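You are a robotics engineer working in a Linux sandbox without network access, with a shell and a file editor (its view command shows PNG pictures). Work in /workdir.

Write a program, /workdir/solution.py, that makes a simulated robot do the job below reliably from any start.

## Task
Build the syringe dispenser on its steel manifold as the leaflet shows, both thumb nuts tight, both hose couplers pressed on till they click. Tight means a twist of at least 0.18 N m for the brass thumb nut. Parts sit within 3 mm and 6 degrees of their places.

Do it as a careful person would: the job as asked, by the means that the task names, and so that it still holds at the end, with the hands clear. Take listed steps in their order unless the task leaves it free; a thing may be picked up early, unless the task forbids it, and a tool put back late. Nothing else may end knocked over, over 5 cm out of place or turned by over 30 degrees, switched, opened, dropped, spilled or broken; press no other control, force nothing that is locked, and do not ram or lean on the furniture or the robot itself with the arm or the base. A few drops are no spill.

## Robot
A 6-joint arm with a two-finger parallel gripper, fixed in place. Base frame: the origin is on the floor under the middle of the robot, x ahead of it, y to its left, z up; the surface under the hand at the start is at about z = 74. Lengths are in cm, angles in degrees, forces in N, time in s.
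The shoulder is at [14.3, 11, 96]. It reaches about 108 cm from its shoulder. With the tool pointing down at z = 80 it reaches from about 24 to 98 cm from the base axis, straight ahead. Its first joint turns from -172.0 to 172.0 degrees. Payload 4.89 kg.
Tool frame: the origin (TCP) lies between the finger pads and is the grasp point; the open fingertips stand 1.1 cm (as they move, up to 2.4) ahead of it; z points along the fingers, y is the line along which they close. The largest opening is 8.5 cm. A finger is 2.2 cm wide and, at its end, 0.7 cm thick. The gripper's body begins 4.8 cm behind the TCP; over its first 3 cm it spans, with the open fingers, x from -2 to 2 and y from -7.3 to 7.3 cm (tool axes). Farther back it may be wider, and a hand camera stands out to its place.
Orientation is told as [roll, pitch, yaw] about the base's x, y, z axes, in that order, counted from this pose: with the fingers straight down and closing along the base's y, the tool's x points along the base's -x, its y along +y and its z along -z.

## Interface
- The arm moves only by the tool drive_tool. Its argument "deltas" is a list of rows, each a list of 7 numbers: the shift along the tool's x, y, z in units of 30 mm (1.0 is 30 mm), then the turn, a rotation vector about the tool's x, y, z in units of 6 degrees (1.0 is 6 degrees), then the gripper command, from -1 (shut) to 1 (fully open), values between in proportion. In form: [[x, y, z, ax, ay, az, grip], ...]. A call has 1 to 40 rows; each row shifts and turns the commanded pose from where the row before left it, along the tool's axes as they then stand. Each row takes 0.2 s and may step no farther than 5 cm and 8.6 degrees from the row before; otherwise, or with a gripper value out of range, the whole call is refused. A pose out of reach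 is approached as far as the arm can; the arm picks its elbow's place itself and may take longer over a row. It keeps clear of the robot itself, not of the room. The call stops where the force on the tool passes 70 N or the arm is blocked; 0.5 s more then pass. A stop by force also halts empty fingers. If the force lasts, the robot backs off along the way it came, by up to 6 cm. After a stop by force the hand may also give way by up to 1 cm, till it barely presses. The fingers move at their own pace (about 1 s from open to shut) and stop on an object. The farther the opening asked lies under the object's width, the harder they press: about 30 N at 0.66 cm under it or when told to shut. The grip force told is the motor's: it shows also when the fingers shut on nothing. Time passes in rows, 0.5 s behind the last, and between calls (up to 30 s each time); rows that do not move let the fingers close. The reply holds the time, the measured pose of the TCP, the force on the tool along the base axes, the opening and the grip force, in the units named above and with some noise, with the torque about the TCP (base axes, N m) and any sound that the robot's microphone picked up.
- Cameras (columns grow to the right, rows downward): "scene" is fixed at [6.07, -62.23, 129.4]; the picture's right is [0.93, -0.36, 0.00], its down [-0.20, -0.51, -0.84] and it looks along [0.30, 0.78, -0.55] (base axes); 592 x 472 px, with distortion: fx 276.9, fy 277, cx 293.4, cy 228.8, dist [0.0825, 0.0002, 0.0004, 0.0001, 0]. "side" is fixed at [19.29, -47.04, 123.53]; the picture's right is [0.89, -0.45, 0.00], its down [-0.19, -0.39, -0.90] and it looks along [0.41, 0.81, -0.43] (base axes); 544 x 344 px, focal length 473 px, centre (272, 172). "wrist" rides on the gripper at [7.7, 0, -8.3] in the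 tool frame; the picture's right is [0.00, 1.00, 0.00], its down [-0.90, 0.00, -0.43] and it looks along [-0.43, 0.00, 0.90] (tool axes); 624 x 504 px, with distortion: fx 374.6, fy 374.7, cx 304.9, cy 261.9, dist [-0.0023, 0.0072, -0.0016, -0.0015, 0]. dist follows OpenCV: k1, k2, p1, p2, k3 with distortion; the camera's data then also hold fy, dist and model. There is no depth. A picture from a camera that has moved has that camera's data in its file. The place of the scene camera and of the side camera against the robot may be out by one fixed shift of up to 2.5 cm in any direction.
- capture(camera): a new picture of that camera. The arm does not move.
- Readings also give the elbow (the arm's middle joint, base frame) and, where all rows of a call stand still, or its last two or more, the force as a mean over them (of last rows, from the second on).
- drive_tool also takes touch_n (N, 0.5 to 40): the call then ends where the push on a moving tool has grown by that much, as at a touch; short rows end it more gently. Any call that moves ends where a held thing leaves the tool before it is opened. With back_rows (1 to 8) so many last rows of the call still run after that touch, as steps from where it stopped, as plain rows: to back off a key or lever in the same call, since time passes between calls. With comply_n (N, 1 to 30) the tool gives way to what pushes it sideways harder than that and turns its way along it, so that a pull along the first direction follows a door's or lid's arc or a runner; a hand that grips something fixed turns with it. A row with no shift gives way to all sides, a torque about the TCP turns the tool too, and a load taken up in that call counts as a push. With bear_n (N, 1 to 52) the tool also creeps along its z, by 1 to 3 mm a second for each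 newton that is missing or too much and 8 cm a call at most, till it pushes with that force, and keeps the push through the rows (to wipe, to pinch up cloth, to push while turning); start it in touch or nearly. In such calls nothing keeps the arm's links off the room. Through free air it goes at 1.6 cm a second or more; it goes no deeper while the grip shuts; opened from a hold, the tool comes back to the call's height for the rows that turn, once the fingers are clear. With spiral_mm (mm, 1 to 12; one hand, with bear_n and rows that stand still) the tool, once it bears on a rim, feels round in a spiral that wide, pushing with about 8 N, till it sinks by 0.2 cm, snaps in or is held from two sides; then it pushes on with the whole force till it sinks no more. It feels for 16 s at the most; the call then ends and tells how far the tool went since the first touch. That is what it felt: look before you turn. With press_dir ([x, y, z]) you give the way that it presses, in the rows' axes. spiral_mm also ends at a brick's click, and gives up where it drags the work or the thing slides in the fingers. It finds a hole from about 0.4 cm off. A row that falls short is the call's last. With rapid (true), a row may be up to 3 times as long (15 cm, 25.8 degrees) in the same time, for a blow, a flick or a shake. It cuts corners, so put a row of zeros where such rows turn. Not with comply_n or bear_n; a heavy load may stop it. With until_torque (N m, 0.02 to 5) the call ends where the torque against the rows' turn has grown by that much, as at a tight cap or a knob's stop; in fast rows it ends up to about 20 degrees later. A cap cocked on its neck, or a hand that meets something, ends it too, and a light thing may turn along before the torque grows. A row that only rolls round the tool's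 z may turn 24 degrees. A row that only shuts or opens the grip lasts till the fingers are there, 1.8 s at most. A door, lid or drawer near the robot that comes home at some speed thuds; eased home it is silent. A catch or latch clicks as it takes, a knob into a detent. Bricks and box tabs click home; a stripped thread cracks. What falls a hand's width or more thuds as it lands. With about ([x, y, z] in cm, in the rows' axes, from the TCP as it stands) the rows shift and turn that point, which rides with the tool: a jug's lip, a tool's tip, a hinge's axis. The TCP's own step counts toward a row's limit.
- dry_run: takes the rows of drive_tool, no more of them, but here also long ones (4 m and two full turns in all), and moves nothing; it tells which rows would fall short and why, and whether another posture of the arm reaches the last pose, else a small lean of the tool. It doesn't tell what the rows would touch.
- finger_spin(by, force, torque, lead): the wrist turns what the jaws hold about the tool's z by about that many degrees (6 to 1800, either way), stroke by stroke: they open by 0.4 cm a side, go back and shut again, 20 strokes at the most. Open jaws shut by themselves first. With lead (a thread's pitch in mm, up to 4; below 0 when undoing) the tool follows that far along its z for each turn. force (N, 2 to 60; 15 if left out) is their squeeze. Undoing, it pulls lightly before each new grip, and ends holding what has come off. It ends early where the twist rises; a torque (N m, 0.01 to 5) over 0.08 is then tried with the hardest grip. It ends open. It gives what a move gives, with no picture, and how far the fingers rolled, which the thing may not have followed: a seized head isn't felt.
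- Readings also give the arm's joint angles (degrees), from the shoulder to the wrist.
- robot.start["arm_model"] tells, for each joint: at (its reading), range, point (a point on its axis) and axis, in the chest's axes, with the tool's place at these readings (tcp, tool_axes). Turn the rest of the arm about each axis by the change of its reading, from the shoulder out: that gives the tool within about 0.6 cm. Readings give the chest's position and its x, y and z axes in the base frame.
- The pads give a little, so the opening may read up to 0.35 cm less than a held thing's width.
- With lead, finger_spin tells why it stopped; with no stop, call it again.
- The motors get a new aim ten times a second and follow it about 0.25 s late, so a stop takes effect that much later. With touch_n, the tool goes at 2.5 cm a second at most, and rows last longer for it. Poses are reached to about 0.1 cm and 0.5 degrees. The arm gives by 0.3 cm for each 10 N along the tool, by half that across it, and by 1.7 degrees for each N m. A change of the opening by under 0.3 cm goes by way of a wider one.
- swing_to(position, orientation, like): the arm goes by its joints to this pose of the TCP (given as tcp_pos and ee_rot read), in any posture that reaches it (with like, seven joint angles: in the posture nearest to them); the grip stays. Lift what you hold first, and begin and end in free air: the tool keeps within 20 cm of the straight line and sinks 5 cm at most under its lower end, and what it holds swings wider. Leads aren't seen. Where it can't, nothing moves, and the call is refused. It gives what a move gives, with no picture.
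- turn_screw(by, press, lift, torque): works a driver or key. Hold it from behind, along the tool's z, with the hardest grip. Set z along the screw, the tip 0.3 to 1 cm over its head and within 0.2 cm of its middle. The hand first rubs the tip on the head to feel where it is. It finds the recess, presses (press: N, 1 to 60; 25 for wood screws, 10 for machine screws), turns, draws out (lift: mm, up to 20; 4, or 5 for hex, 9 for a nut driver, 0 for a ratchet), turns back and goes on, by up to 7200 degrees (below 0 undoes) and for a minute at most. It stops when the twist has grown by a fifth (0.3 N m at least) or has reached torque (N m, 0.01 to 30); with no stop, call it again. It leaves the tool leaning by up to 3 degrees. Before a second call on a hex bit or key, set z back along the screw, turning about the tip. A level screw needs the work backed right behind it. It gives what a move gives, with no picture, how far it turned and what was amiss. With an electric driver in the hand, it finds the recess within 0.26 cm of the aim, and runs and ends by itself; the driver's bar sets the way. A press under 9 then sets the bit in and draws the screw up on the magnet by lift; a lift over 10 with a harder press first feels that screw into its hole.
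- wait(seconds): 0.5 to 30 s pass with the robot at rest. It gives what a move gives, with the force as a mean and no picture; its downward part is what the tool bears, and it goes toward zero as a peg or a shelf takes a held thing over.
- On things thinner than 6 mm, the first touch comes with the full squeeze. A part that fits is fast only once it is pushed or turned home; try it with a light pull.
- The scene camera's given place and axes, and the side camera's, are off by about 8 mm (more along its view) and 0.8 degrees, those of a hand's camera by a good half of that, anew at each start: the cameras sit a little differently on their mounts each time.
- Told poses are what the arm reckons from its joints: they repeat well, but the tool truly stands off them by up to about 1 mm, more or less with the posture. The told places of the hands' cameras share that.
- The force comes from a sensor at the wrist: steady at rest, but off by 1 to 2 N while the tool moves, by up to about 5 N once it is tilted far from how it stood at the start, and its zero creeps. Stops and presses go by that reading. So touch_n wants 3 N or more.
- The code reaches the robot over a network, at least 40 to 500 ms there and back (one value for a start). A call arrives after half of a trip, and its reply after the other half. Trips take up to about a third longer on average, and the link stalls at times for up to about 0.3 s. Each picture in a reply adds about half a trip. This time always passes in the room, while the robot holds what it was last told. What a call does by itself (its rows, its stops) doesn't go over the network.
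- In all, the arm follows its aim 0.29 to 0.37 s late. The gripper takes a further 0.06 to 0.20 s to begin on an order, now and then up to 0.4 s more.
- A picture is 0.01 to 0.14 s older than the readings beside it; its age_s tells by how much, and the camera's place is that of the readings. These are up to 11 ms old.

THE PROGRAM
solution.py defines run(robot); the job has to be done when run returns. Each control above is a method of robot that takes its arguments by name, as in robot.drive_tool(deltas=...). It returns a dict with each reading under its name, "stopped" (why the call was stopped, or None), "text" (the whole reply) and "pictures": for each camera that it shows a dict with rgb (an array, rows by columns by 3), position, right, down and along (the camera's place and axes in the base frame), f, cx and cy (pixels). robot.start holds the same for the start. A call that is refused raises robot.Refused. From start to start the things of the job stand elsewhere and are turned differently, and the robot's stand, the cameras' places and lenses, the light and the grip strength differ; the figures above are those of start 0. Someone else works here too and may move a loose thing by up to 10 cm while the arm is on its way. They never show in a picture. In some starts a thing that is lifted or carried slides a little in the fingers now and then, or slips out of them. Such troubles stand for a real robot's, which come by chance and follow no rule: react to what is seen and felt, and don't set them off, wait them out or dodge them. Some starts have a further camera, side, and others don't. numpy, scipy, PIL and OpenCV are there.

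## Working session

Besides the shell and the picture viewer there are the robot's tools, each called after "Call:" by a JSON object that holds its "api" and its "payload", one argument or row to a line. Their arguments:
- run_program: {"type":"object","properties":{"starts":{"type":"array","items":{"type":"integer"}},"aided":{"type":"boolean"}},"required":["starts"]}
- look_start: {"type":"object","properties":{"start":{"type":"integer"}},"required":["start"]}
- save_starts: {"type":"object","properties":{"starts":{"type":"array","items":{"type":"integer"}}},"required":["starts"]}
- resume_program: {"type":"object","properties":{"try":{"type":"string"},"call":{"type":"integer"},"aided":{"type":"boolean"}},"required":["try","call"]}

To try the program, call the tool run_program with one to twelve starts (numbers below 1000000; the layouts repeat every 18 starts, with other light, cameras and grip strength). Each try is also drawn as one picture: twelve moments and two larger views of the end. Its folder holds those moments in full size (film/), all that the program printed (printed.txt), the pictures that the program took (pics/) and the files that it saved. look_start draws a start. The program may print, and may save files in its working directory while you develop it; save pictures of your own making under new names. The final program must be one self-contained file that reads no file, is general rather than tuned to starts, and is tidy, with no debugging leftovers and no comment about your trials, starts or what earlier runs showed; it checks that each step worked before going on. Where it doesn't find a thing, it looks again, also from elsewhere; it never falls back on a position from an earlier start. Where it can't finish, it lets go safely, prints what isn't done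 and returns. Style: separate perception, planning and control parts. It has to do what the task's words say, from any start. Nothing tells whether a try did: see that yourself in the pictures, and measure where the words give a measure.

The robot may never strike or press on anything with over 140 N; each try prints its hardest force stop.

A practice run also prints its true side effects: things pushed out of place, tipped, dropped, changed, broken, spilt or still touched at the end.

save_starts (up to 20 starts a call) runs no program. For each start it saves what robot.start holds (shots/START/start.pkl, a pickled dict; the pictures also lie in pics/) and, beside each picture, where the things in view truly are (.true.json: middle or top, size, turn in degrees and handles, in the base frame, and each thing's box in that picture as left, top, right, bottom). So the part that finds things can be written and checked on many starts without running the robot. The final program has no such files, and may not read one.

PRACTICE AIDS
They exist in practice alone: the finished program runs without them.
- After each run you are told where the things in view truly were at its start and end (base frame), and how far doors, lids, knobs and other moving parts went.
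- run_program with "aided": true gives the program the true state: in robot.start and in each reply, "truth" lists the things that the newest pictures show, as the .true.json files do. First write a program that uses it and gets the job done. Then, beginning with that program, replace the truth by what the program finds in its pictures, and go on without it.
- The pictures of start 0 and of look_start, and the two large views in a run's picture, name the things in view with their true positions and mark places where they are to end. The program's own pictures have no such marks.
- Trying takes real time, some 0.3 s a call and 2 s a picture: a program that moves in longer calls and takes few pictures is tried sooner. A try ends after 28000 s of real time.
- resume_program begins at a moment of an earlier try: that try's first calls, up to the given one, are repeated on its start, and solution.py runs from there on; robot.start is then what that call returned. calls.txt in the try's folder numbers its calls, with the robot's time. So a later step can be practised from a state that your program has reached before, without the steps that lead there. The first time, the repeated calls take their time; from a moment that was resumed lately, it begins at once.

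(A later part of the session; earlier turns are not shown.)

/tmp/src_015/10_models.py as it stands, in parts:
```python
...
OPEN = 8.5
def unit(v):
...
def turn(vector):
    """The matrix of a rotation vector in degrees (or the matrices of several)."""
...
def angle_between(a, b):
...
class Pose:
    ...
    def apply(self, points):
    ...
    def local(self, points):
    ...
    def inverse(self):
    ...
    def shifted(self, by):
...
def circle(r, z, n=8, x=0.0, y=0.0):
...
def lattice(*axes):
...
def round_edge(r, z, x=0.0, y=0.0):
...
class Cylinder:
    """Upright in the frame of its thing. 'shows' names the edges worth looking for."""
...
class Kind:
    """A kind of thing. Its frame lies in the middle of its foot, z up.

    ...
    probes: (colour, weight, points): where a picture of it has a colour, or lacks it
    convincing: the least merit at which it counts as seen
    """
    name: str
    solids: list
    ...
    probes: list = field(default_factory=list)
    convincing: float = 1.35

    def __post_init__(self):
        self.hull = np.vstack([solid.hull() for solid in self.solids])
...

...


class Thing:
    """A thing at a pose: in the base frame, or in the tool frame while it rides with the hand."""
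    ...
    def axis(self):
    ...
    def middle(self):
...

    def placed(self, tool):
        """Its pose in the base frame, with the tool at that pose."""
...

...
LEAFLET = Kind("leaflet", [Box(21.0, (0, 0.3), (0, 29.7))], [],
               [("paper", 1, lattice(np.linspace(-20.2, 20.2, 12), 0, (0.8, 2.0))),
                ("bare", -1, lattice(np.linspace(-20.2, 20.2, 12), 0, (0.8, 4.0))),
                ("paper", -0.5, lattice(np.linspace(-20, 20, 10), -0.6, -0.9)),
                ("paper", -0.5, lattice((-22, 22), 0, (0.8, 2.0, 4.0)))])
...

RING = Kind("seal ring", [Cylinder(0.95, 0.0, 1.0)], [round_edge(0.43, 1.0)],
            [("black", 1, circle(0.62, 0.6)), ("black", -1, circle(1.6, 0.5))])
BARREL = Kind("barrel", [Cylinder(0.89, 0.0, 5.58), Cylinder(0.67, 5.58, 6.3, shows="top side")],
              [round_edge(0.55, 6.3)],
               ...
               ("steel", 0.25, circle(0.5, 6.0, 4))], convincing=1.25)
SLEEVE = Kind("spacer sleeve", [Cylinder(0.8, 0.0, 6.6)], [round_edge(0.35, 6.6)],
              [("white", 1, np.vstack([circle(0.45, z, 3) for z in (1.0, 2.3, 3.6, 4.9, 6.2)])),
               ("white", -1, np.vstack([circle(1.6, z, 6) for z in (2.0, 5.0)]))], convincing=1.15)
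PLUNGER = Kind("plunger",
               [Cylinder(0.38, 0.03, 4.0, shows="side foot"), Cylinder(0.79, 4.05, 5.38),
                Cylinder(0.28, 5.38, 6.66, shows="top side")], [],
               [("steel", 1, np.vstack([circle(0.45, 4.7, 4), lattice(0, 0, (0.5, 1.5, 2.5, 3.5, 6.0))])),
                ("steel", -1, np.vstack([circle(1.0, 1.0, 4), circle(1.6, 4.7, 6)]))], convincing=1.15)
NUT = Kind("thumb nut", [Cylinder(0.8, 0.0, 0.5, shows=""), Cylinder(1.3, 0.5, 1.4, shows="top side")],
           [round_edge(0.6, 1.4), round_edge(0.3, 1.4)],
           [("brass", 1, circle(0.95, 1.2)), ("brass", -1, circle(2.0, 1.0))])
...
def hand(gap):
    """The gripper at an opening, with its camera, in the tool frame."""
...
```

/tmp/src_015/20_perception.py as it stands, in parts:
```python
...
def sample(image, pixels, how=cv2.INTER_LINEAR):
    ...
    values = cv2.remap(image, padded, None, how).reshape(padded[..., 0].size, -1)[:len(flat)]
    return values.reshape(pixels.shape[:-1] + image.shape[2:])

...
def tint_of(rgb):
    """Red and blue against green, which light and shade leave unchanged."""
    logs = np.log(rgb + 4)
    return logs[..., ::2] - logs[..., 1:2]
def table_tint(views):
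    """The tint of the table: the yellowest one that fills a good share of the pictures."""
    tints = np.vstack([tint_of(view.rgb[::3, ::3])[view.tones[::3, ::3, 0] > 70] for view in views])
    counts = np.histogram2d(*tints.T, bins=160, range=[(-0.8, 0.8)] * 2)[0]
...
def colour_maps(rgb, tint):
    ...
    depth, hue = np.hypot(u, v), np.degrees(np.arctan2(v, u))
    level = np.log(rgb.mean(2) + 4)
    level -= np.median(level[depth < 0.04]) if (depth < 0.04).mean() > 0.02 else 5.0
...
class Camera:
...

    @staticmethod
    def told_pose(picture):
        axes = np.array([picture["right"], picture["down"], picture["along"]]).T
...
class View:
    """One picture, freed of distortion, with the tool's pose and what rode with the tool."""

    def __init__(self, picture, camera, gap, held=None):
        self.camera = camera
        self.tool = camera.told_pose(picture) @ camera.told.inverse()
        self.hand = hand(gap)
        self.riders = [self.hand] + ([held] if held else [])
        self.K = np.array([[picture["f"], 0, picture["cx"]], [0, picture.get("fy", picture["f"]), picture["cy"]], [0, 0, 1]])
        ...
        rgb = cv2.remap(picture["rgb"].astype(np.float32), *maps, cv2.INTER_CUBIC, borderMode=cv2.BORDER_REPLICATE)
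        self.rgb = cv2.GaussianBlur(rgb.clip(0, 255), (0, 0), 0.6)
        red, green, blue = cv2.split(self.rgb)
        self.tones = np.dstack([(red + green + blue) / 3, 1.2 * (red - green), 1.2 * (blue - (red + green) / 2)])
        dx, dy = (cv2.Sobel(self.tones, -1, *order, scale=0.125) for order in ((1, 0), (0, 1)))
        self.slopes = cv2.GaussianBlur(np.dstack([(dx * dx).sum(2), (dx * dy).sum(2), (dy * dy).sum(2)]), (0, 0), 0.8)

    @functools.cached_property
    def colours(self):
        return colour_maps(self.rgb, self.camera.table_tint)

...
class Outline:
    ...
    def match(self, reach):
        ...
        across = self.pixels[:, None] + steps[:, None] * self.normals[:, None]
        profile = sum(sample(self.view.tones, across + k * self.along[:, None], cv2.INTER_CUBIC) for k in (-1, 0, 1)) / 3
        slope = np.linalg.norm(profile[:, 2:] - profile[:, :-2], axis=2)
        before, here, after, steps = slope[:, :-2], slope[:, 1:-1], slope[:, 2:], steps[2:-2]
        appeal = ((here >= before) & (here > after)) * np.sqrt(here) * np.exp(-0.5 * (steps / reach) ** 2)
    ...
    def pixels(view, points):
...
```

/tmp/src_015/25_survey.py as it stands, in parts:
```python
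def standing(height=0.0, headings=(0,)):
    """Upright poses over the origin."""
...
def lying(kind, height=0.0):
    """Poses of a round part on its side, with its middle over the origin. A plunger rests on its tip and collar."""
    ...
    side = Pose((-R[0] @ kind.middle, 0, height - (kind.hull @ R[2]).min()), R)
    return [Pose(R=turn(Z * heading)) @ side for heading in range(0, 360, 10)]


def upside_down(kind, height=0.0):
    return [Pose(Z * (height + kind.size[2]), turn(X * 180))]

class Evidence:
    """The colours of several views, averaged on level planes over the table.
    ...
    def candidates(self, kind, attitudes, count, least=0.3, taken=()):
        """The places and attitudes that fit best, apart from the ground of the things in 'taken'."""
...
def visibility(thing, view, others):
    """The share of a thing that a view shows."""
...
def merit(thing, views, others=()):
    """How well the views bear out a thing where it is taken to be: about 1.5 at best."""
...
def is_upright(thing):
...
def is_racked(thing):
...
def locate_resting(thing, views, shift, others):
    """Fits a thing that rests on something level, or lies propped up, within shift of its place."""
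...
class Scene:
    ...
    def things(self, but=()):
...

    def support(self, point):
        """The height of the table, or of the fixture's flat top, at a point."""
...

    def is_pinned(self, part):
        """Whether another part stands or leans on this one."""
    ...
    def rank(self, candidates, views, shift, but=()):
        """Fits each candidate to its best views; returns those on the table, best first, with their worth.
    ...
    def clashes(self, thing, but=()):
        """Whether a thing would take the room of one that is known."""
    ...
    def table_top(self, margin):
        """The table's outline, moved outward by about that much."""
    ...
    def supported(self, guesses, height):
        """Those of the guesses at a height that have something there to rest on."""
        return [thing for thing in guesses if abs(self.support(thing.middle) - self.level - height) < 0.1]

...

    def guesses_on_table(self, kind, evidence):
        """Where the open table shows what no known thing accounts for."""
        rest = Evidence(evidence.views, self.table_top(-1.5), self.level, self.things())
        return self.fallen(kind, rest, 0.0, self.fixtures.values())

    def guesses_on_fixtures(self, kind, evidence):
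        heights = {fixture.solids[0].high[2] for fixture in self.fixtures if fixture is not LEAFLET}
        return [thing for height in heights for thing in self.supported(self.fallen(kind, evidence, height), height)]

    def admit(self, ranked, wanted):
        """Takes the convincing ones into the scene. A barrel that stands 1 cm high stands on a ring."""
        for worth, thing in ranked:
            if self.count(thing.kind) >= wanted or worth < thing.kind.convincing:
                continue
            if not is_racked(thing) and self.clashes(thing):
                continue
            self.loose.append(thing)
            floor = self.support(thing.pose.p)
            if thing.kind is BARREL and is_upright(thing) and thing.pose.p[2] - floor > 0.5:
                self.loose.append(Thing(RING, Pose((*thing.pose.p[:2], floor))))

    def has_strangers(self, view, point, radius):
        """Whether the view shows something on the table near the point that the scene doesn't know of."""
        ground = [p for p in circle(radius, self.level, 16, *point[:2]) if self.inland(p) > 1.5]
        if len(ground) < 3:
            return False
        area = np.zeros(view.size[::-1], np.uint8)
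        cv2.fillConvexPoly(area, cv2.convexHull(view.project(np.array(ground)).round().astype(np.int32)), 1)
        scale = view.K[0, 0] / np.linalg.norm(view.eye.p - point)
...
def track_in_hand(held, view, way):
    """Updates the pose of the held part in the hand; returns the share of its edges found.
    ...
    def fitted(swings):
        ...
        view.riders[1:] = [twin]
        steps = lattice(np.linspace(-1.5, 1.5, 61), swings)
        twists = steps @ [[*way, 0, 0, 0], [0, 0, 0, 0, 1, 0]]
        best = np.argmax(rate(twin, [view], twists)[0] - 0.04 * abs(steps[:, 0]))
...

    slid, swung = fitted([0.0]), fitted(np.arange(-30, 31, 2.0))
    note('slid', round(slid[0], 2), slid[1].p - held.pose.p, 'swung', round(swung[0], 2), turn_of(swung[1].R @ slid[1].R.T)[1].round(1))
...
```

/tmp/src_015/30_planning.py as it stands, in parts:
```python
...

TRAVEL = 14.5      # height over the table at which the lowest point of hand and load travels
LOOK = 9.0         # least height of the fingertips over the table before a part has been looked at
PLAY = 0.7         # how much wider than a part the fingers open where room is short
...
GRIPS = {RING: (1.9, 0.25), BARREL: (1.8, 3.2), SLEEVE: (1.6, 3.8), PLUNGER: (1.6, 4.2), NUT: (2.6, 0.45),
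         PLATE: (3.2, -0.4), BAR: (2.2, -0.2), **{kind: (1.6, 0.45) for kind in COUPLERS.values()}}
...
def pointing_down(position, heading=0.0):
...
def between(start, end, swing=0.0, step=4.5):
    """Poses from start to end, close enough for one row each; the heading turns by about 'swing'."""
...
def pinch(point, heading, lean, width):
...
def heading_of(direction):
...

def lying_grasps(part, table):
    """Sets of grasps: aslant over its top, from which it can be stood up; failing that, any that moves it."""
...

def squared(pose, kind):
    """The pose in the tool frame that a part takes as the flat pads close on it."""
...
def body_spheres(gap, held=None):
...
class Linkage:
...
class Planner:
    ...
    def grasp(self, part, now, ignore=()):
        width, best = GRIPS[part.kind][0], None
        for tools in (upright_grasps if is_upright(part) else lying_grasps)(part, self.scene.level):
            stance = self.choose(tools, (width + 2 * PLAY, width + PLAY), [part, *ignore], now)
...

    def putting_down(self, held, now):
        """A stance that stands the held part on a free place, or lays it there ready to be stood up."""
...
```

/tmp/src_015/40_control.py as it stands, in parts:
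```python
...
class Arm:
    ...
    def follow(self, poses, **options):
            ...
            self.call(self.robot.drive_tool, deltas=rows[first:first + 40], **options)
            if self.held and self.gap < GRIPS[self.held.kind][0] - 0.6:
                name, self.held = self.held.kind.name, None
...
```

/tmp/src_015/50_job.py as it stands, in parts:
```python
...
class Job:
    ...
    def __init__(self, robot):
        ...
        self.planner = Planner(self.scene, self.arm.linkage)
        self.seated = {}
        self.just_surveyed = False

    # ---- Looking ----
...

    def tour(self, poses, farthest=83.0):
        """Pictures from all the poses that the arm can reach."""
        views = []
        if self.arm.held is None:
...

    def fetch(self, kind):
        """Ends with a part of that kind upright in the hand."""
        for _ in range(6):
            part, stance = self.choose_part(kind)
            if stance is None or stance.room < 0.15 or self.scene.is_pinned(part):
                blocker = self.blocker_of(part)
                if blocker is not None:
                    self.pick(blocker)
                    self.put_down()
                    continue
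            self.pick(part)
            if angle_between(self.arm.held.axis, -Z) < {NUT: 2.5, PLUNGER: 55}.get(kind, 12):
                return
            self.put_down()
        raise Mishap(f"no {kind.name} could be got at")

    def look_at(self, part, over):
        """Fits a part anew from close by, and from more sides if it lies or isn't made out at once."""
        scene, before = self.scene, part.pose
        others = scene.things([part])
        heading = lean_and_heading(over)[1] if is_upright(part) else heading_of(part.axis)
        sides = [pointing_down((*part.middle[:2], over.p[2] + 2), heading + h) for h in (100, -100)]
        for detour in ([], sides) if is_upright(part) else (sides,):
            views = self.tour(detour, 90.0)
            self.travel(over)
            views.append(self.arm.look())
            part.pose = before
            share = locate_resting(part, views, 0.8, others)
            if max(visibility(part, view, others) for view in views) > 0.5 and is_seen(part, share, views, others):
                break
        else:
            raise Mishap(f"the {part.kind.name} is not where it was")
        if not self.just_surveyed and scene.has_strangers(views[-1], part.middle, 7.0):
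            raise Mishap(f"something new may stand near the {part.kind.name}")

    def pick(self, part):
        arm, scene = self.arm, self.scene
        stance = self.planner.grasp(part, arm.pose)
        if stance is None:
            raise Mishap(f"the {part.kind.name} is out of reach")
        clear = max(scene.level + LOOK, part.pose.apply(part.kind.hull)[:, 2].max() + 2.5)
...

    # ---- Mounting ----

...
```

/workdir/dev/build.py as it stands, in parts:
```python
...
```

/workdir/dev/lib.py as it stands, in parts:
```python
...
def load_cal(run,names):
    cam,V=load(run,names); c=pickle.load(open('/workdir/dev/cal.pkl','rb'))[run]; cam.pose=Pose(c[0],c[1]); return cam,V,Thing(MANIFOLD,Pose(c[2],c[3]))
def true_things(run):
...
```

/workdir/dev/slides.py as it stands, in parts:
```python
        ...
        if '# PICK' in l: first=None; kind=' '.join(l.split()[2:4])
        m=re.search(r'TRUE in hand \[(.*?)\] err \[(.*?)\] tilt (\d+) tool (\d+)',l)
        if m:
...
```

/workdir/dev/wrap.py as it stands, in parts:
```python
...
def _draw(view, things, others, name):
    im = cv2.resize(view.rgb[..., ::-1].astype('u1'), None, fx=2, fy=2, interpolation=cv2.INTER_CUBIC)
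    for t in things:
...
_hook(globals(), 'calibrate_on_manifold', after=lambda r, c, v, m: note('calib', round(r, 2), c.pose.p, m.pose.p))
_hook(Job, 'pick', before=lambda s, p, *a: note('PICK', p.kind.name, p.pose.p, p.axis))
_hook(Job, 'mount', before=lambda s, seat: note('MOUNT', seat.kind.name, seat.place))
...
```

```bash
cd /workdir/dev; cat > /tmp/t.py <<'E'
import sys; sys.path.insert(0,'/workdir/dev')
from lib import *
import lib,collections,re
S=collections.defaultdict(list)
for run in sorted(glob.glob('/workdir/runs/015_*')):
    run=os.path.basename(run); pick=None
    for n,l in loglines(run):
        if l.startswith('# PICK'): pick=l; first=True
        elif l.endswith(' capture') and pick and first:
            first=False
            sc,v,h=replay(run,n); p=np.array(re.search(r'\[(.*?)\]',pick).group(1).split(),float)
            part=min(sc.loose,key=lambda t:np.linalg.norm(t.pose.p-p))
            if not is_upright(part): continue
            o=sc.things([part]); sh=locate_resting(part,[v],0.8,o); S[part.kind.name.split()[-1]].append((round(sh,2),round(merit(part,[v],o),2),f'{run[9:]}:{n}'))
for k,v in S.items(): v.sort(); print(k,len(v),'median',v[len(v)//2][:2],' '.join(f'{a}/{b}@{c}' for a,b,c in v[:13]))
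E
python3 /tmp/t.py
```

```text
coupler 22 median (np.float32(0.9), 1.67) 0.8299999833106995/1.67@8:35 0.8600000143051147/1.66@0:64 0.8700000047683716/1.58@4:63 0.8799999952316284/1.65@5:35 0.8799999952316284/1.66@2:35 0.8799999952316284/1.66@8:64 0.8799999952316284/1.67@5:61 0.8999999761581421/1.63@1:64 0.8999999761581421/1.63@9:64 0.8999999761581421/1.66@13:35 0.8999999761581421/1.67@16:35 0.8999999761581421/1.67@4:35 0.8999999761581421/1.68@12:64
ring 59 median (np.float32(0.85), 1.7) 0.30000001192092896/0.99@4:492 0.3100000023841858/1.44@4:373 0.33000001311302185/1.05@4:526 0.33000001311302185/1.23@4:429 0.38999998569488525/1.05@4:463 0.41999998688697815/1.54@4:142 0.4300000071525574/1.54@4:171 0.7799999713897705/1.7@4:200 0.7900000214576721/1.69@0:136 0.7900000214576721/1.69@8:115 0.7900000214576721/1.7@13:187 0.800000011920929/1.64@2:121 0.800000011920929/1.67@5:116
barrel 48 median (np.float32(0.81), 1.72) 0.25/1.42@14:445 0.5600000023841858/1.2@16:266 0.6800000071525574/1.63@8:195 0.6800000071525574/1.76@0:236 0.6899999976158142/1.72@0:290 0.6899999976158142/1.73@0:194 0.699999988079071/1.64@8:216 0.7099999785423279/1.75@13:231 0.7200000286102295/1.7@0:250 0.7200000286102295/1.84@2:251 0.7300000190734863/1.7@5:255 0.7400000095367432/1.7@8:237 0.7400000095367432/1.75@0:215
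sleeve 20 median (np.float32(0.98), 1.64) 0.949999988079071/1.82@8:299 0.9599999785423279/1.6@0:332 0.9599999785423279/1.66@9:378 0.9700000286102295/1.71@13:316 0.9700000286102295/1.76@8:279 0.9800000190734863/1.42@1:293 0.9800000190734863/1.57@1:313 0.9800000190734863/1.58@2:325 0.9800000190734863/1.61@5:355 0.9800000190734863/1.63@16:301 0.9800000190734863/1.64@0:312 0.9800000190734863/1.67@5:375 0.9800000190734863/1.7@16:321
plate 10 median (np.float32(0.93), 1.93) 0.8899999856948853/1.95@1:333 0.8999999761581421/1.95@14:551 0.9100000262260437/1.95@2:366 0.9200000166893005/1.9@9:419 0.9200000166893005/1.93@16:341 0.9300000071525574/1.93@8:319 0.9399999976158142/1.89@5:395 0.9399999976158142/1.95@12:319 0.9599999785423279/1.91@0:352 0.9800000190734863/1.93@13:336
nut 27 median (np.float32(0.85), 1.88) 0.4399999976158142/1.48@8:536 0.46000000834465027/1.49@8:480 0.47999998927116394/1.95@9:441 0.49000000953674316/1.49@8:508 0.5/1.42@8:396 0.5/1.45@8:564 0.5199999809265137/1.95@5:415 0.550000011920929/1.47@8:424 0.6000000238418579/1.29@8:452 0.6200000047683716/1.94@1:377 0.7799999713897705/1.91@2:386 0.800000011920929/1.9@12:340 0.8299999833106995/1.89@14:571
plunger 33 median (np.float32(0.79), 0.77) 0.699999988079071/0.89@0:443 0.7099999785423279/0.89@0:465 0.7099999785423279/0.9@9:491 0.7200000286102295/0.92@9:513 0.7300000190734863/0.71@14:715 0.7300000190734863/0.88@0:421 0.7400000095367432/0.68@13:451 0.7400000095367432/0.7@13:473 0.7400000095367432/0.88@0:487 0.7400000095367432/0.92@9:557 0.7599999904632568/0.93@9:535 0.7699999809265137/0.62@16:434 0.7699999809265137/0.75@14:686
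bar 8 median (np.float32(0.97), 1.79) 0.9200000166893005/1.93@9:579 0.9399999976158142/1.97@1:491 0.949999988079071/1.83@0:509 0.949999988079071/1.93@5:552 0.9700000286102295/1.79@14:737 0.9700000286102295/1.94@16:500 0.9700000286102295/1.95@12:477 1.0/1.96@13:495
```

```bash
cd /workdir/dev; cat > /tmp/e.py <<'E'
import sys; sys.path.insert(0,'/workdir/dev')
from ed import *
# ---- models
f='10_models.py'
sub(f,'''    convincing: the least merit at which it counts as seen
''','''    convincing: the least merit at which it counts as seen
    reversible: whether it is the same either way up
''')
sub(f,'''    convincing: float = 1.35
''','''    convincing: float = 1.35
    reversible: bool = False
''')
sub(f,'''    def placed(self, tool):''','''    def reversed(self):
        """Its pose when turned over in its place."""
        return self.pose @ Pose(self.kind.size[2] * Z, turn(180 * Y))

    def placed(self, tool):''')
span(f,'RING = Kind("seal ring"','BARREL = ','''RING = Kind("seal ring", [Cylinder(0.95, 0.0, 1.0)], [round_edge(0.43, z) for z in (0.0, 1.0)],
            [("black", 1, circle(0.62, 0.5)), ("black", -1, circle(1.6, 0.5))], reversible=True)
''')
sub(f,'[round_edge(0.35, 6.6)],','[round_edge(0.35, z) for z in (0.0, 6.6)],')
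sub(f,'''for z in (2.0, 5.0)]))], convincing=1.15)''','''for z in (2.0, 5.0)]))], convincing=1.15, reversible=True)''')
span(f,'NUT = Kind("thumb nut"','PLATE = ','''NUT = Kind("thumb nut", [Cylinder(0.8, 0.0, 0.5, shows="side foot"), Cylinder(1.3, 0.5, 1.4)],
           [round_edge(0.6, 1.4), round_edge(0.3, 1.4), round_edge(0.3, 0.0)],
           [("brass", 1, circle(0.95, 1.0)), ("brass", -1, circle(2.0, 1.0))])
''')
# ---- perception: memory
f='20_perception.py'
sub(f,"    return values.reshape(pixels.shape[:-1] + image.shape[2:])","    return values.reshape(pixels.shape[:-1] + image.shape[2:]).astype(np.float32)")
span(f,"        self.rgb = cv2.GaussianBlur(","    @functools.cached_property",'''        rgb = cv2.GaussianBlur(rgb.clip(0, 255), (0, 0), 0.6)
        red, green, blue = cv2.split(rgb)
        tones = np.dstack([(red + green + blue) / 3, 1.2 * (red - green), 1.2 * (blue - (red + green) / 2)])
        dx, dy = (cv2.Sobel(tones, -1, *order, scale=0.125) for order in ((1, 0), (0, 1)))
        slopes = cv2.GaussianBlur(np.dstack([(dx * dx).sum(2), (dx * dy).sum(2), (dy * dy).sum(2)]), (0, 0), 0.8)
        self.rgb = rgb.round().astype(np.uint8)
        self.tones, self.slopes = (image.clip(-3e4, 3e4).round().astype(np.int16) for image in (self.FINE * tones, slopes))

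''')
sub(f,'''    """One picture, freed of distortion, with the tool's pose and what rode with the tool."""
''','''    """One picture, freed of distortion, with the tool's pose and what rode with the tool."""
    FINE = 16      # steps of a stored tone to one of the picture
''')
sub(f,"for k in (-1, 0, 1)) / 3\n","for k in (-1, 0, 1))\n        profile /= 3 * View.FINE\n")
sub(f,"logs = np.log(rgb + 4)","logs = np.log(rgb + np.float32(4))")
sub(f,"[view.tones[::3, ::3, 0] > 70]","[view.rgb[::3, ::3].mean(2) > 70]")
sub(f,"level = np.log(rgb.mean(2) + 4)","level = np.log(rgb.mean(2, np.float32) + 4)")
# ---- survey
f='25_survey.py'
span(f,'def upside_down(','class Evidence:','''def after_a_fall(kind, height):
    """The attitudes in which a part may come to rest, in groups of alike ones."""
    if not kind.round:
        return [standing(height, range(0, 180, 4))]
    upside_down = [Pose(Z * (height + kind.size[2]), turn(X * 180))]
    return [lying(kind, height)] + [standing(height)] * (kind is not PLUNGER) + [upside_down] * (kind is NUT)


''')
sub(f,"    return [Pose(R=turn(Z * heading)) @ side for heading in range(0, 360, 10)]","    return [Pose(R=turn(Z * heading)) @ side for heading in range(0, 180 if kind.reversible else 360, 10)]")
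span(f,'''    @staticmethod
    def fallen(''','    def admit(','''    def guesses_on_table(self, kind, evidence):
        """Where the open table shows what no known thing accounts for."""
        rest = Evidence(evidence.views, self.table_top(-1.0), self.level, self.things())
        return [thing for group in after_a_fall(kind, 0.0) for thing in rest.candidates(kind, group, 4, 0.3, self.fixtures.values())]

    def guesses_on_fixtures(self, kind, evidence):
        heights = {thing.kind.solids[0].high[2] + round(thing.pose.p[2] - self.level, 1) for thing in self.shelves()}
        return [thing for height in heights for group in after_a_fall(kind, height)
                for thing in self.supported(evidence.candidates(kind, group, 4), height)]

    def refind(self, part, views):
        """Fits a part to close views in all attitudes, and gives it the best; returns whether it is there."""
        kind, height = part.kind, self.support(part.middle) - self.level
        square = part.middle[:2] + (kind.radius + 3.0) * lattice((-1, 1), (-1, 1))
        evidence = Evidence(views, square, self.level, self.things([part]))
        groups = after_a_fall(kind, height)
        if kind.round:
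            groups = [[attitude] for group in groups for attitude in group]
        guesses = [Thing(kind, part.pose)] + [thing for group in groups for thing in evidence.candidates(kind, group, 1, 0.2)]
        ranked = self.rank(guesses, views, 0.5, [part])
        note('refind', [(round(w, 2), t.axis.round(1).tolist()) for w, t in ranked[:4]], [(round(w, 2), round(t.axis[2])) for w, t in ranked if abs(t.axis[2]) > .9])
        for worth, thing in ranked:
            if worth > kind.convincing and (is_racked(thing) or not self.clashes(thing, [part])):
                part.pose = thing.pose
                return True
        return False

''')
span(f,'    def support(self, point):','    def is_pinned','''    def shelves(self):
        """The things with a flat top that a part may rest on."""
        return [thing for thing in self.things(self.loose) if thing.kind is not LEAFLET and not thing.kind.round]

    def support(self, point):
        """The height of the table, or of the flat top of something, at a point."""
        blocks = [(thing, thing.kind.solids[0]) for thing in self.shelves()]
        return max([self.level] + [thing.pose.p[2] + block.high[2] for thing, block in blocks
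                                   if (abs(thing.pose.local(point)[:2]) < block.high[:2]).all()
                                   and thing.pose.p[2] < point[2]])

''')
sub(f,"if abs(self.support(thing.middle) - self.level - height) < 0.1]","if abs(self.support(thing.middle) - self.level - height) < 0.2]")
sub(f,"            floor = self.support(thing.pose.p)\n","            floor = self.support(thing.middle)\n")
sub(f,'''        steps = lattice(np.linspace(-1.5, 1.5, 61), swings)
''','''        steps = lattice(np.arange(-farthest, 1.51, 0.05), swings)
''')
sub(f,'''    slid, swung = fitted([0.0])''','''    farthest = 1.5 if view.gap > held.kind.size[:2].min() - 0.3 else 2.6
    slid, swung = fitted([0.0])''')
sub('20_perception.py','''        self.hand = hand(gap)
''','''        self.gap, self.hand = gap, hand(gap)
''')
# ---- planning
f='30_planning.py'
sub(f,'''TRAVEL = 14.5      # height over the table at which the lowest point of hand and load travels
''','''TRAVEL = 14.5      # height over the table that clears all things but the leaflet
CARRY = 4.0        # height at which a part is carried over the open table, so that it can't fall far
''')
span(f,'def lying_grasps(','def squared(','''def fallen_grasps(part, table):
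    """Sets of grasps: aslant, so that a quarter turn brings it nearer to upright; failing that, any that moves it."""
    width, body = GRIPS[part.kind][0], max(part.kind.solids, key=lambda solid: solid.r)
    length = body.z1 - body.z0

    def grasps(pose, headings, leans, insets):
        points = [pose.apply(Z * (body.z1 - inset)) for inset in insets]
        return [pinch(np.r_[point[:2], max(point[2] - 0.8, table + 0.12)], heading, lean, width)
                for point in points for heading in headings for lean in leans]

    if part.axis[2] < -0.9:
        headings, insets = range(0, 360, 10), [length / 2]
        yield grasps(part.pose, headings, [55], insets)
    else:
        poses = [part.pose] + [part.reversed()] * part.kind.reversible
        lean, insets = 55 if body.z1 < 3 else 47, [0.15] if length < 2 else [0.28 * length, 0.4 * length]
        yield [tool for pose in poses for tool in grasps(pose, [heading_of(pose.R[:, 2])], [lean], insets)]
        headings = heading_of(part.axis) + np.array([0, 180])
        insets = length * np.array([0.5] if length < 2 else [0.5, 0.3, 0.7, 0.15, 0.85])
    for leans in ([0], [-15, 15], [-30, 30], [-40, 40]):
        yield grasps(part.pose, headings, leans, insets)


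def grasps_of(part, table):
    return (upright_grasps if is_upright(part) or not part.kind.round else fallen_grasps)(part, table)


def swing_of(held):
    """The lean of the tool at which the held part is upright."""
    return np.degrees(np.arctan2(held.axis[0], -held.axis[2]))


''')
sub(f,"(upright_grasps if is_upright(part) else lying_grasps)(part, self.scene.level)","grasps_of(part, self.scene.level)")
span(f,'    def putting_down(',None,'''    def has_best_grasp(self, part, now):
        stance = self.choose(next(grasps_of(part, self.scene.level)), (GRIPS[part.kind][0] + 2 * PLAY,), (), now)
        return stance is not None and stance.room > 0.8

    def putting_down(self, held, now):
        """A stance that puts the held part on a free place, as near to upright as its grasp allows,
        and so that there is room for the grasp that turns it further."""
        gap, swing = GRIPS[held.kind][0] + 2.0, swing_of(held)
        tilts = [tilt for tilt in (0, 90, -90, 180, -180) if abs(swing + tilt) < 57 and (tilt or held.kind is not PLUNGER)]
        for tilt, spot in itertools.product(tilts, self.free_spots(now.p)):
            tools = [pointing_down(spot, heading) @ Pose(R=turn(Y * (swing + tilt))) for heading in range(0, 360, 20)]
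            tools = [tool.shifted(hang(tool, gap, held) * Z - tool.R @ held.middle * (1, 1, 0)) for tool in tools]
            if tilt:
                tools = [tool for tool in tools if self.has_best_grasp(self.laid_down(held.kind, tool @ held.pose), now)]
            stance = self.choose(tools, (gap,), (), now, held)
            if stance and stance.room > 0.8:
                return stance
        return None

    def laid_down(self, kind, pose):
        """A part that was let go at a pose just over the table."""
        return Thing(kind, pose.shifted((self.scene.level - pose.apply(kind.hull)[:, 2].min()) * Z))

    def viewpoints(self, point):
        """Poses that show a point from three sides, as close as there is room and reach."""
        outward, poses = unit(point * (1, 1, 0)), []
        places = [(*(point - back * outward)[:2], max(self.scene.level + height, point[2] + 9))
                  for back, height in ((0, 12), (0, 17), (5, 12), (5, 17), (10, 18), (15, 20), (20, 24))]
        for heading in heading_of(point) + np.array([-110, 0, 110]):
            tools = [pointing_down(place, heading) for place in places]
            poses += [tool for tool, room in zip(tools, self.room(tools, OPEN, ())) if room > 2 and self.arm_fits(tool)][:1]
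        return poses

    def heights(self, track, floor, gap, held):
        """For each pose of a track, the height at which the hand and its load pass well clear of all things."""
        spheres, things = body_spheres(gap, held), self.scene.things()
        heights = np.array([self.scene.level + floor + hang(pose, gap, held) for pose in track])
        tight = np.ones(len(track), bool)
        while tight.any():
            lifted = [Pose((*pose.p[:2], z), pose.R) for pose, z in itertools.compress(zip(track, heights), tight)]
            tight[tight] = hand_room(lifted, spheres, things) < 1.8
            heights += 1.0 * tight
        return heights

    def route(self, start, joints, goal, gap, held):
        """Poses that lead up, across and down to the goal, no higher than need be; None if there is no way."""
        target = self.linkage.solve(goal)
        if target is None:
            return None
        swing = (target[0] - target[5]) - (joints[0] - joints[5])
        straight = [start, *between(start, Pose((*goal.p[:2], start.p[2]), goal.R), swing, 3.0)]
        index = np.arange(len(straight))
        for inward in (0, 12, 24):
            bow = np.sin(np.pi * index / index[-1]) * min(inward, 0.7 * index[-1])
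            track = [pose.shifted(-depth * unit(pose.p * (1, 1, 0))) for pose, depth in zip(straight, bow)]
            heights = self.heights(track, CARRY if held else TRAVEL, gap, held)
            heights = np.max([heights, np.r_[heights[1:], goal.p[2]], np.r_[start.p[2], heights[:-1]]], axis=0)
            heights = (heights - 2.8 * abs(index - index[:, None])).max(1)
            up, *across = [Pose((*pose.p[:2], z), pose.R) for pose, z in zip(track, heights)]
            if all(map(self.arm_fits, across[:0:-2])):
                legs = (between(start, up, step=3.5) if up.p[2] > start.p[2] + 0.05 else [], across,
                        between(across[-1], goal, step=3.0) if across[-1].p[2] > goal.p[2] + 0.05 else [])
                return [pose for leg in legs if leg for pose in (*leg, leg[-1])][:-1]
        return None
''')
# ---- control
sub('40_control.py',"if self.held and self.gap < GRIPS[self.held.kind][0] - 0.6:","if self.held and self.gap < 0.3:")
# ---- job
f='50_job.py'
sub(f,'''        self.seated = {}
''','''        self.seated = {}
        self.examined = set()
''')
sub(f,'''    def tour(self, poses, farthest=83.0):
        """Pictures from all the poses that the arm can reach."""
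''','''    def tour(self, poses, farthest=83.0):
        """Pictures from all the poses that the arm can reach, drawn in to that distance from its base."""
''')
span(f,'    def fetch(self, kind):','    # ---- Mounting ----','''    def fetch(self, kind):
        """Ends with a part of that kind upright in the hand. What is in the way is put aside, what lies is stood up."""
        for _ in range(12):
            part, stance = self.choose_part(kind)
            if stance is None or stance.room < 0.15 or self.scene.is_pinned(part):
                part = self.blocker_of(part) or part
            stance = self.come_over(part)
            if stance is None:
                self.examine(part)
                continue
            self.pick(part, stance)
            if part.kind is kind and abs(swing_of(self.arm.held)) < {NUT: 2.5, PLUNGER: 55}.get(kind, 12):
                return
            self.put_down()
        raise Mishap(f"no {kind.name} could be got at")

    def check_ground(self, part, view):
        if not self.just_surveyed and self.scene.has_strangers(view, part.middle, 7.0):
            raise Mishap(f"something new may stand near the {part.kind.name}")

    def examine(self, part):
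        """Finds out from three sides how a part lies."""
        views = self.tour(self.planner.viewpoints(part.middle), np.inf)
        if not views or not self.scene.refind(part, views):
            raise Mishap(f"the {part.kind.name} is not where it was")
        self.check_ground(part, views[-1])
        self.examined.add(part)

    def come_over(self, part):
        """Brings the hand over a part; returns the stance that takes it, or None if one look leaves a doubt."""
        arm, scene = self.arm, self.scene
        stance, known = self.planner.grasp(part, arm.pose), part in self.examined
        if not known and not (stance and is_upright(part)):
            return None
        if stance is None:
            raise Mishap(f"the {part.kind.name} is out of reach")
        clear = max(scene.level + LOOK, part.pose.apply(part.kind.hull)[:, 2].max() + 2.5)
        rise = (clear + hang(stance.tool, stance.gap) - stance.tool.p[2]) * Z
        arm.set_gap(stance.gap if known else OPEN)
        self.travel(stance.tool.shifted(rise))
        if not known:
            view, seen, others = arm.look(), Thing(part.kind, part.pose), scene.things([part])
            if locate_resting(seen, [view], 0.8, others) < 0.65 or visibility(seen, view, others) < 0.5:
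                return None
            stance.tool, part.pose = seen.pose @ part.pose.inverse() @ stance.tool, seen.pose
            self.check_ground(part, view)
            arm.set_gap(stance.gap)
            arm.move(stance.tool.shifted(rise))
        return stance

    def pick(self, part, stance):
        arm, scene = self.arm, self.scene
        if self.planner.room([stance.tool], stance.gap, [part])[0] < -0.1:
            raise Mishap(f"there is no room to take the {part.kind.name}")
        self.just_surveyed = False
        if not arm.home_in(stance.tool, (0.8, 0.0)) and arm.pose.p[2] > stance.tool.p[2] + 0.25:
            raise Mishap(f"the fingers met something at the {part.kind.name}")
        arm.clasp()
        scene.loose.remove(part)
        if part.kind.reversible and part.axis @ arm.pose.R[:, 2] > 0:
            part.pose = part.reversed()
        if abs(arm.gap - GRIPS[part.kind][0]) < 0.45:
            arm.held = Thing(part.kind, squared(arm.pose.inverse() @ part.pose, part.kind), riding=True)
        if arm.held is None or track_in_hand(arm.held, arm.look(), unit(np.cross(Y, arm.up))) < 0.3:
            arm.let_go(stance.gap)
            raise Mishap(f"the fingers did not close on the {part.kind.name}")
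        arm.shift((3.2 if part.kind is PLUNGER else 1.8) * Z, 0.6)

    def put_down(self):
        """Puts the held part on a free place, from where it is easy to take."""
        arm, held = self.arm, self.arm.held
        stance = self.planner.putting_down(held, arm.pose)
        if stance is None:
            raise Mishap(f"there is no place to put the {held.kind.name} down")
        self.travel(stance.tool.shifted(CARRY * Z))
        free_force = arm.force
        goal = stance.tool @ held.pose
        track_in_hand(held, arm.look(), arm.up)
        tool = goal @ held.pose.inverse()
        arm.move(tool.shifted((self.scene.level + hang(tool, arm.gap, held) + 0.9 - tool.p[2]) * Z), 0.6)
        arm.feel_down(2.0, 0.1, 3.0)
        arm.ease_off(free_force)
        self.scene.loose.append(self.planner.laid_down(held.kind, Pose(arm.load.p, goal.R)))
        arm.let_go(stance.gap)
        arm.shift(-4 * arm.pose.R[:, 2], 1.0)

''')
sub('wrap.py',"_hook(Job, 'pick', before=lambda s, p, *a: note('PICK', p.kind.name, p.pose.p, p.axis))","""_hook(Job, 'come_over', before=lambda s, p, *a: note('PICK', p.kind.name, p.pose.p, p.axis))
_hook(Job, 'pick', before=lambda s, p, st: note('GRASP lean', round(angle_between(st.tool.R[:, 2], -Z)), 'gap', st.gap, 'room', round(st.room, 2)))
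_hook(Job, 'examine', before=lambda s, p: note('EXAMINE'), after=lambda r, s, p: note('examined', p.middle, p.axis))""")
sub('wrap.py',"im = cv2.resize(view.rgb[..., ::-1].astype('u1')","im = cv2.resize(view.rgb[..., ::-1].copy()")
E
python3 /tmp/e.py && python3 t_sur.py | grep -E "ERR|NO|tart|rt21" | cut -c1-330; cat t_plan.py
```

```text
tart0 2+9s  leaf:/199 mani:187/ boar:190 rest:138 rack:200 plat:215 bar:216 slee:214,206 barr:200,195,190,178,(115),(105) nut:212,209 coup:189 coup:177 ring:203,200,193,189 plun:183,170,168,162
tart1 2+9s  leaf:/207 mani:197/ boar:182 rest:146 rack:206 plat:226 bar:212 slee:199,196 barr:194,178,175,170,(114) nut:207,201 coup:198 coup:211 ring:211,209,206,203 plun:171,168,164,164
tart2 2+9s  leaf:/224 mani:183/ boar:198 rest:135 rack:200 plat:226 bar:224 slee:210,188 barr:185,185,166,162,(134) nut:214,211 coup:204 coup:203 ring:211,209,206,203 plun:168,167,164,159
    ERR ['hi-reject barrel [67.03 38.63 74.79] [ 1.   -0.06  0.03] 1.34'] MISSING []
tart5 2+9s  leaf:/215 mani:184/ boar:180 rest:126 rack:191 plat:212 bar:215 slee:199,199,(110) barr:195,189,183,177,(101) nut:208,202 coup:174 coup:180 ring:196,194,187,185 plun:169,167,166,166
rt210 2+8s  leaf:/221 mani:178/ boar:177 rest:128 rack:188 plat:205 bar:205 slee:207,193 barr:183,165,164,150 nut:206,206 coup:185,(140) coup:179 ring:193,192,191 plun:158,156,149,148
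    ERR ['hi-reject blue coupler [ 67.71 -20.25  74.  ] [0. 0. 1.] 1.41', 'ring@[60.4 34.7 74.5] [-0.45  0.27  0.  ] tilt0'] MISSING []
rt211 2+9s  leaf:/222 mani:194/ boar:207 rest:139 rack:205,(108),(95) plat:225 bar:226 slee:219,207 barr:200,194,192,192,(87) nut:213,201 coup:215 coup:207 ring:214,212,211,208 plun:176,174,172,167
rt212 2+9s  leaf:/222 mani:199/ boar:210 rest:155 rack:212,(121),(100) plat:230 bar:222 slee:211,209 barr:200,195,187,180,(153),(139) nut:218,205 coup:215 coup:207 ring:223,220,219,215,(105) plun:189,186,180,178
    ERR ['hi-reject barrel [72.   46.7  74.88] [-0.8  -0.6   0.02] 1.53', 'hi-reject barrel [69.13 29.49 74.93] [-0.95  0.31 -0.04] 1.40'] MISSING []
rt214 2+9s  leaf:/212 mani:193/ boar:201 rest:109 rack:203 plat:224 bar:226 slee:209,194 barr:194,188,184,179,(108),(107),(96) nut:211,203 coup:208 coup:218 ring:218,217,213,209,(89) plun:203,200,193,187
from lib import *
st=pickle.load(open('/workdir/shots/0/start.pkl','rb')); L=Linkage(st)
print(len(hand_spheres(3.0)), L.solve(tool_of(st)), L.solve(pointing_down((57.69,19.9,94.02),-99.8)))
for tag in '0 1 2 5 201 202 204 205 206 207 208 209 210 211 212 214'.split():
    t0=time.time(); sc=Scene(); T=saved_scene(tag); sc.table=pickle.load(open(f'/tmp/scene_{tag}.pkl','rb'))[-1][1]
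    sc.fixtures={t.kind:t for t in T if t.kind not in sc.LOOSE}; sc.loose=[t for t in T if t.kind in sc.LOOSE]
    P=Planner(sc,L); now=pointing_down((60,0,100)); s=''
    for t in list(sc.loose):
        g=P.grasp(t,now)
        lean=g and np.linalg.norm(lean_and_heading(g.tool)[0])
        if g is None or g.room<.6 or not is_upright(t) or lean>1:
            s+=f' {t.kind.name.split()[-1]}{"" if is_upright(t) else "(L)"}:'+('None' if g is None else f'{g.room:.2f}/{g.gap-GRIPS[t.kind][0]:.1f}/{lean:.0f}')
        if g:
            held=Thing(t.kind,squared(g.tool.inverse()@t.pose,t.kind),True); sc.loose=[x for x in sc.loose if x is not t]
            if lean>12 or not is_upright(t):
                d=P.putting_down(held,g.tool); s+='>None' if d is None else '>%s%s'%(d.tool.p[:2].round(),'' if P.route(g.tool,L.solve(g.tool),d.tool,3,held) else 'NOROUTE')
            if not P.route(g.tool,L.solve(g.tool),pointing_down(sc.manifold.pose.p+18*Z,40),3,held): s+=f' NOROUTE {t.kind.name} {t.middle}'
            sc.loose.append(t)
    print(tag,s,'%.0fs'%(time.time()-t0))
```

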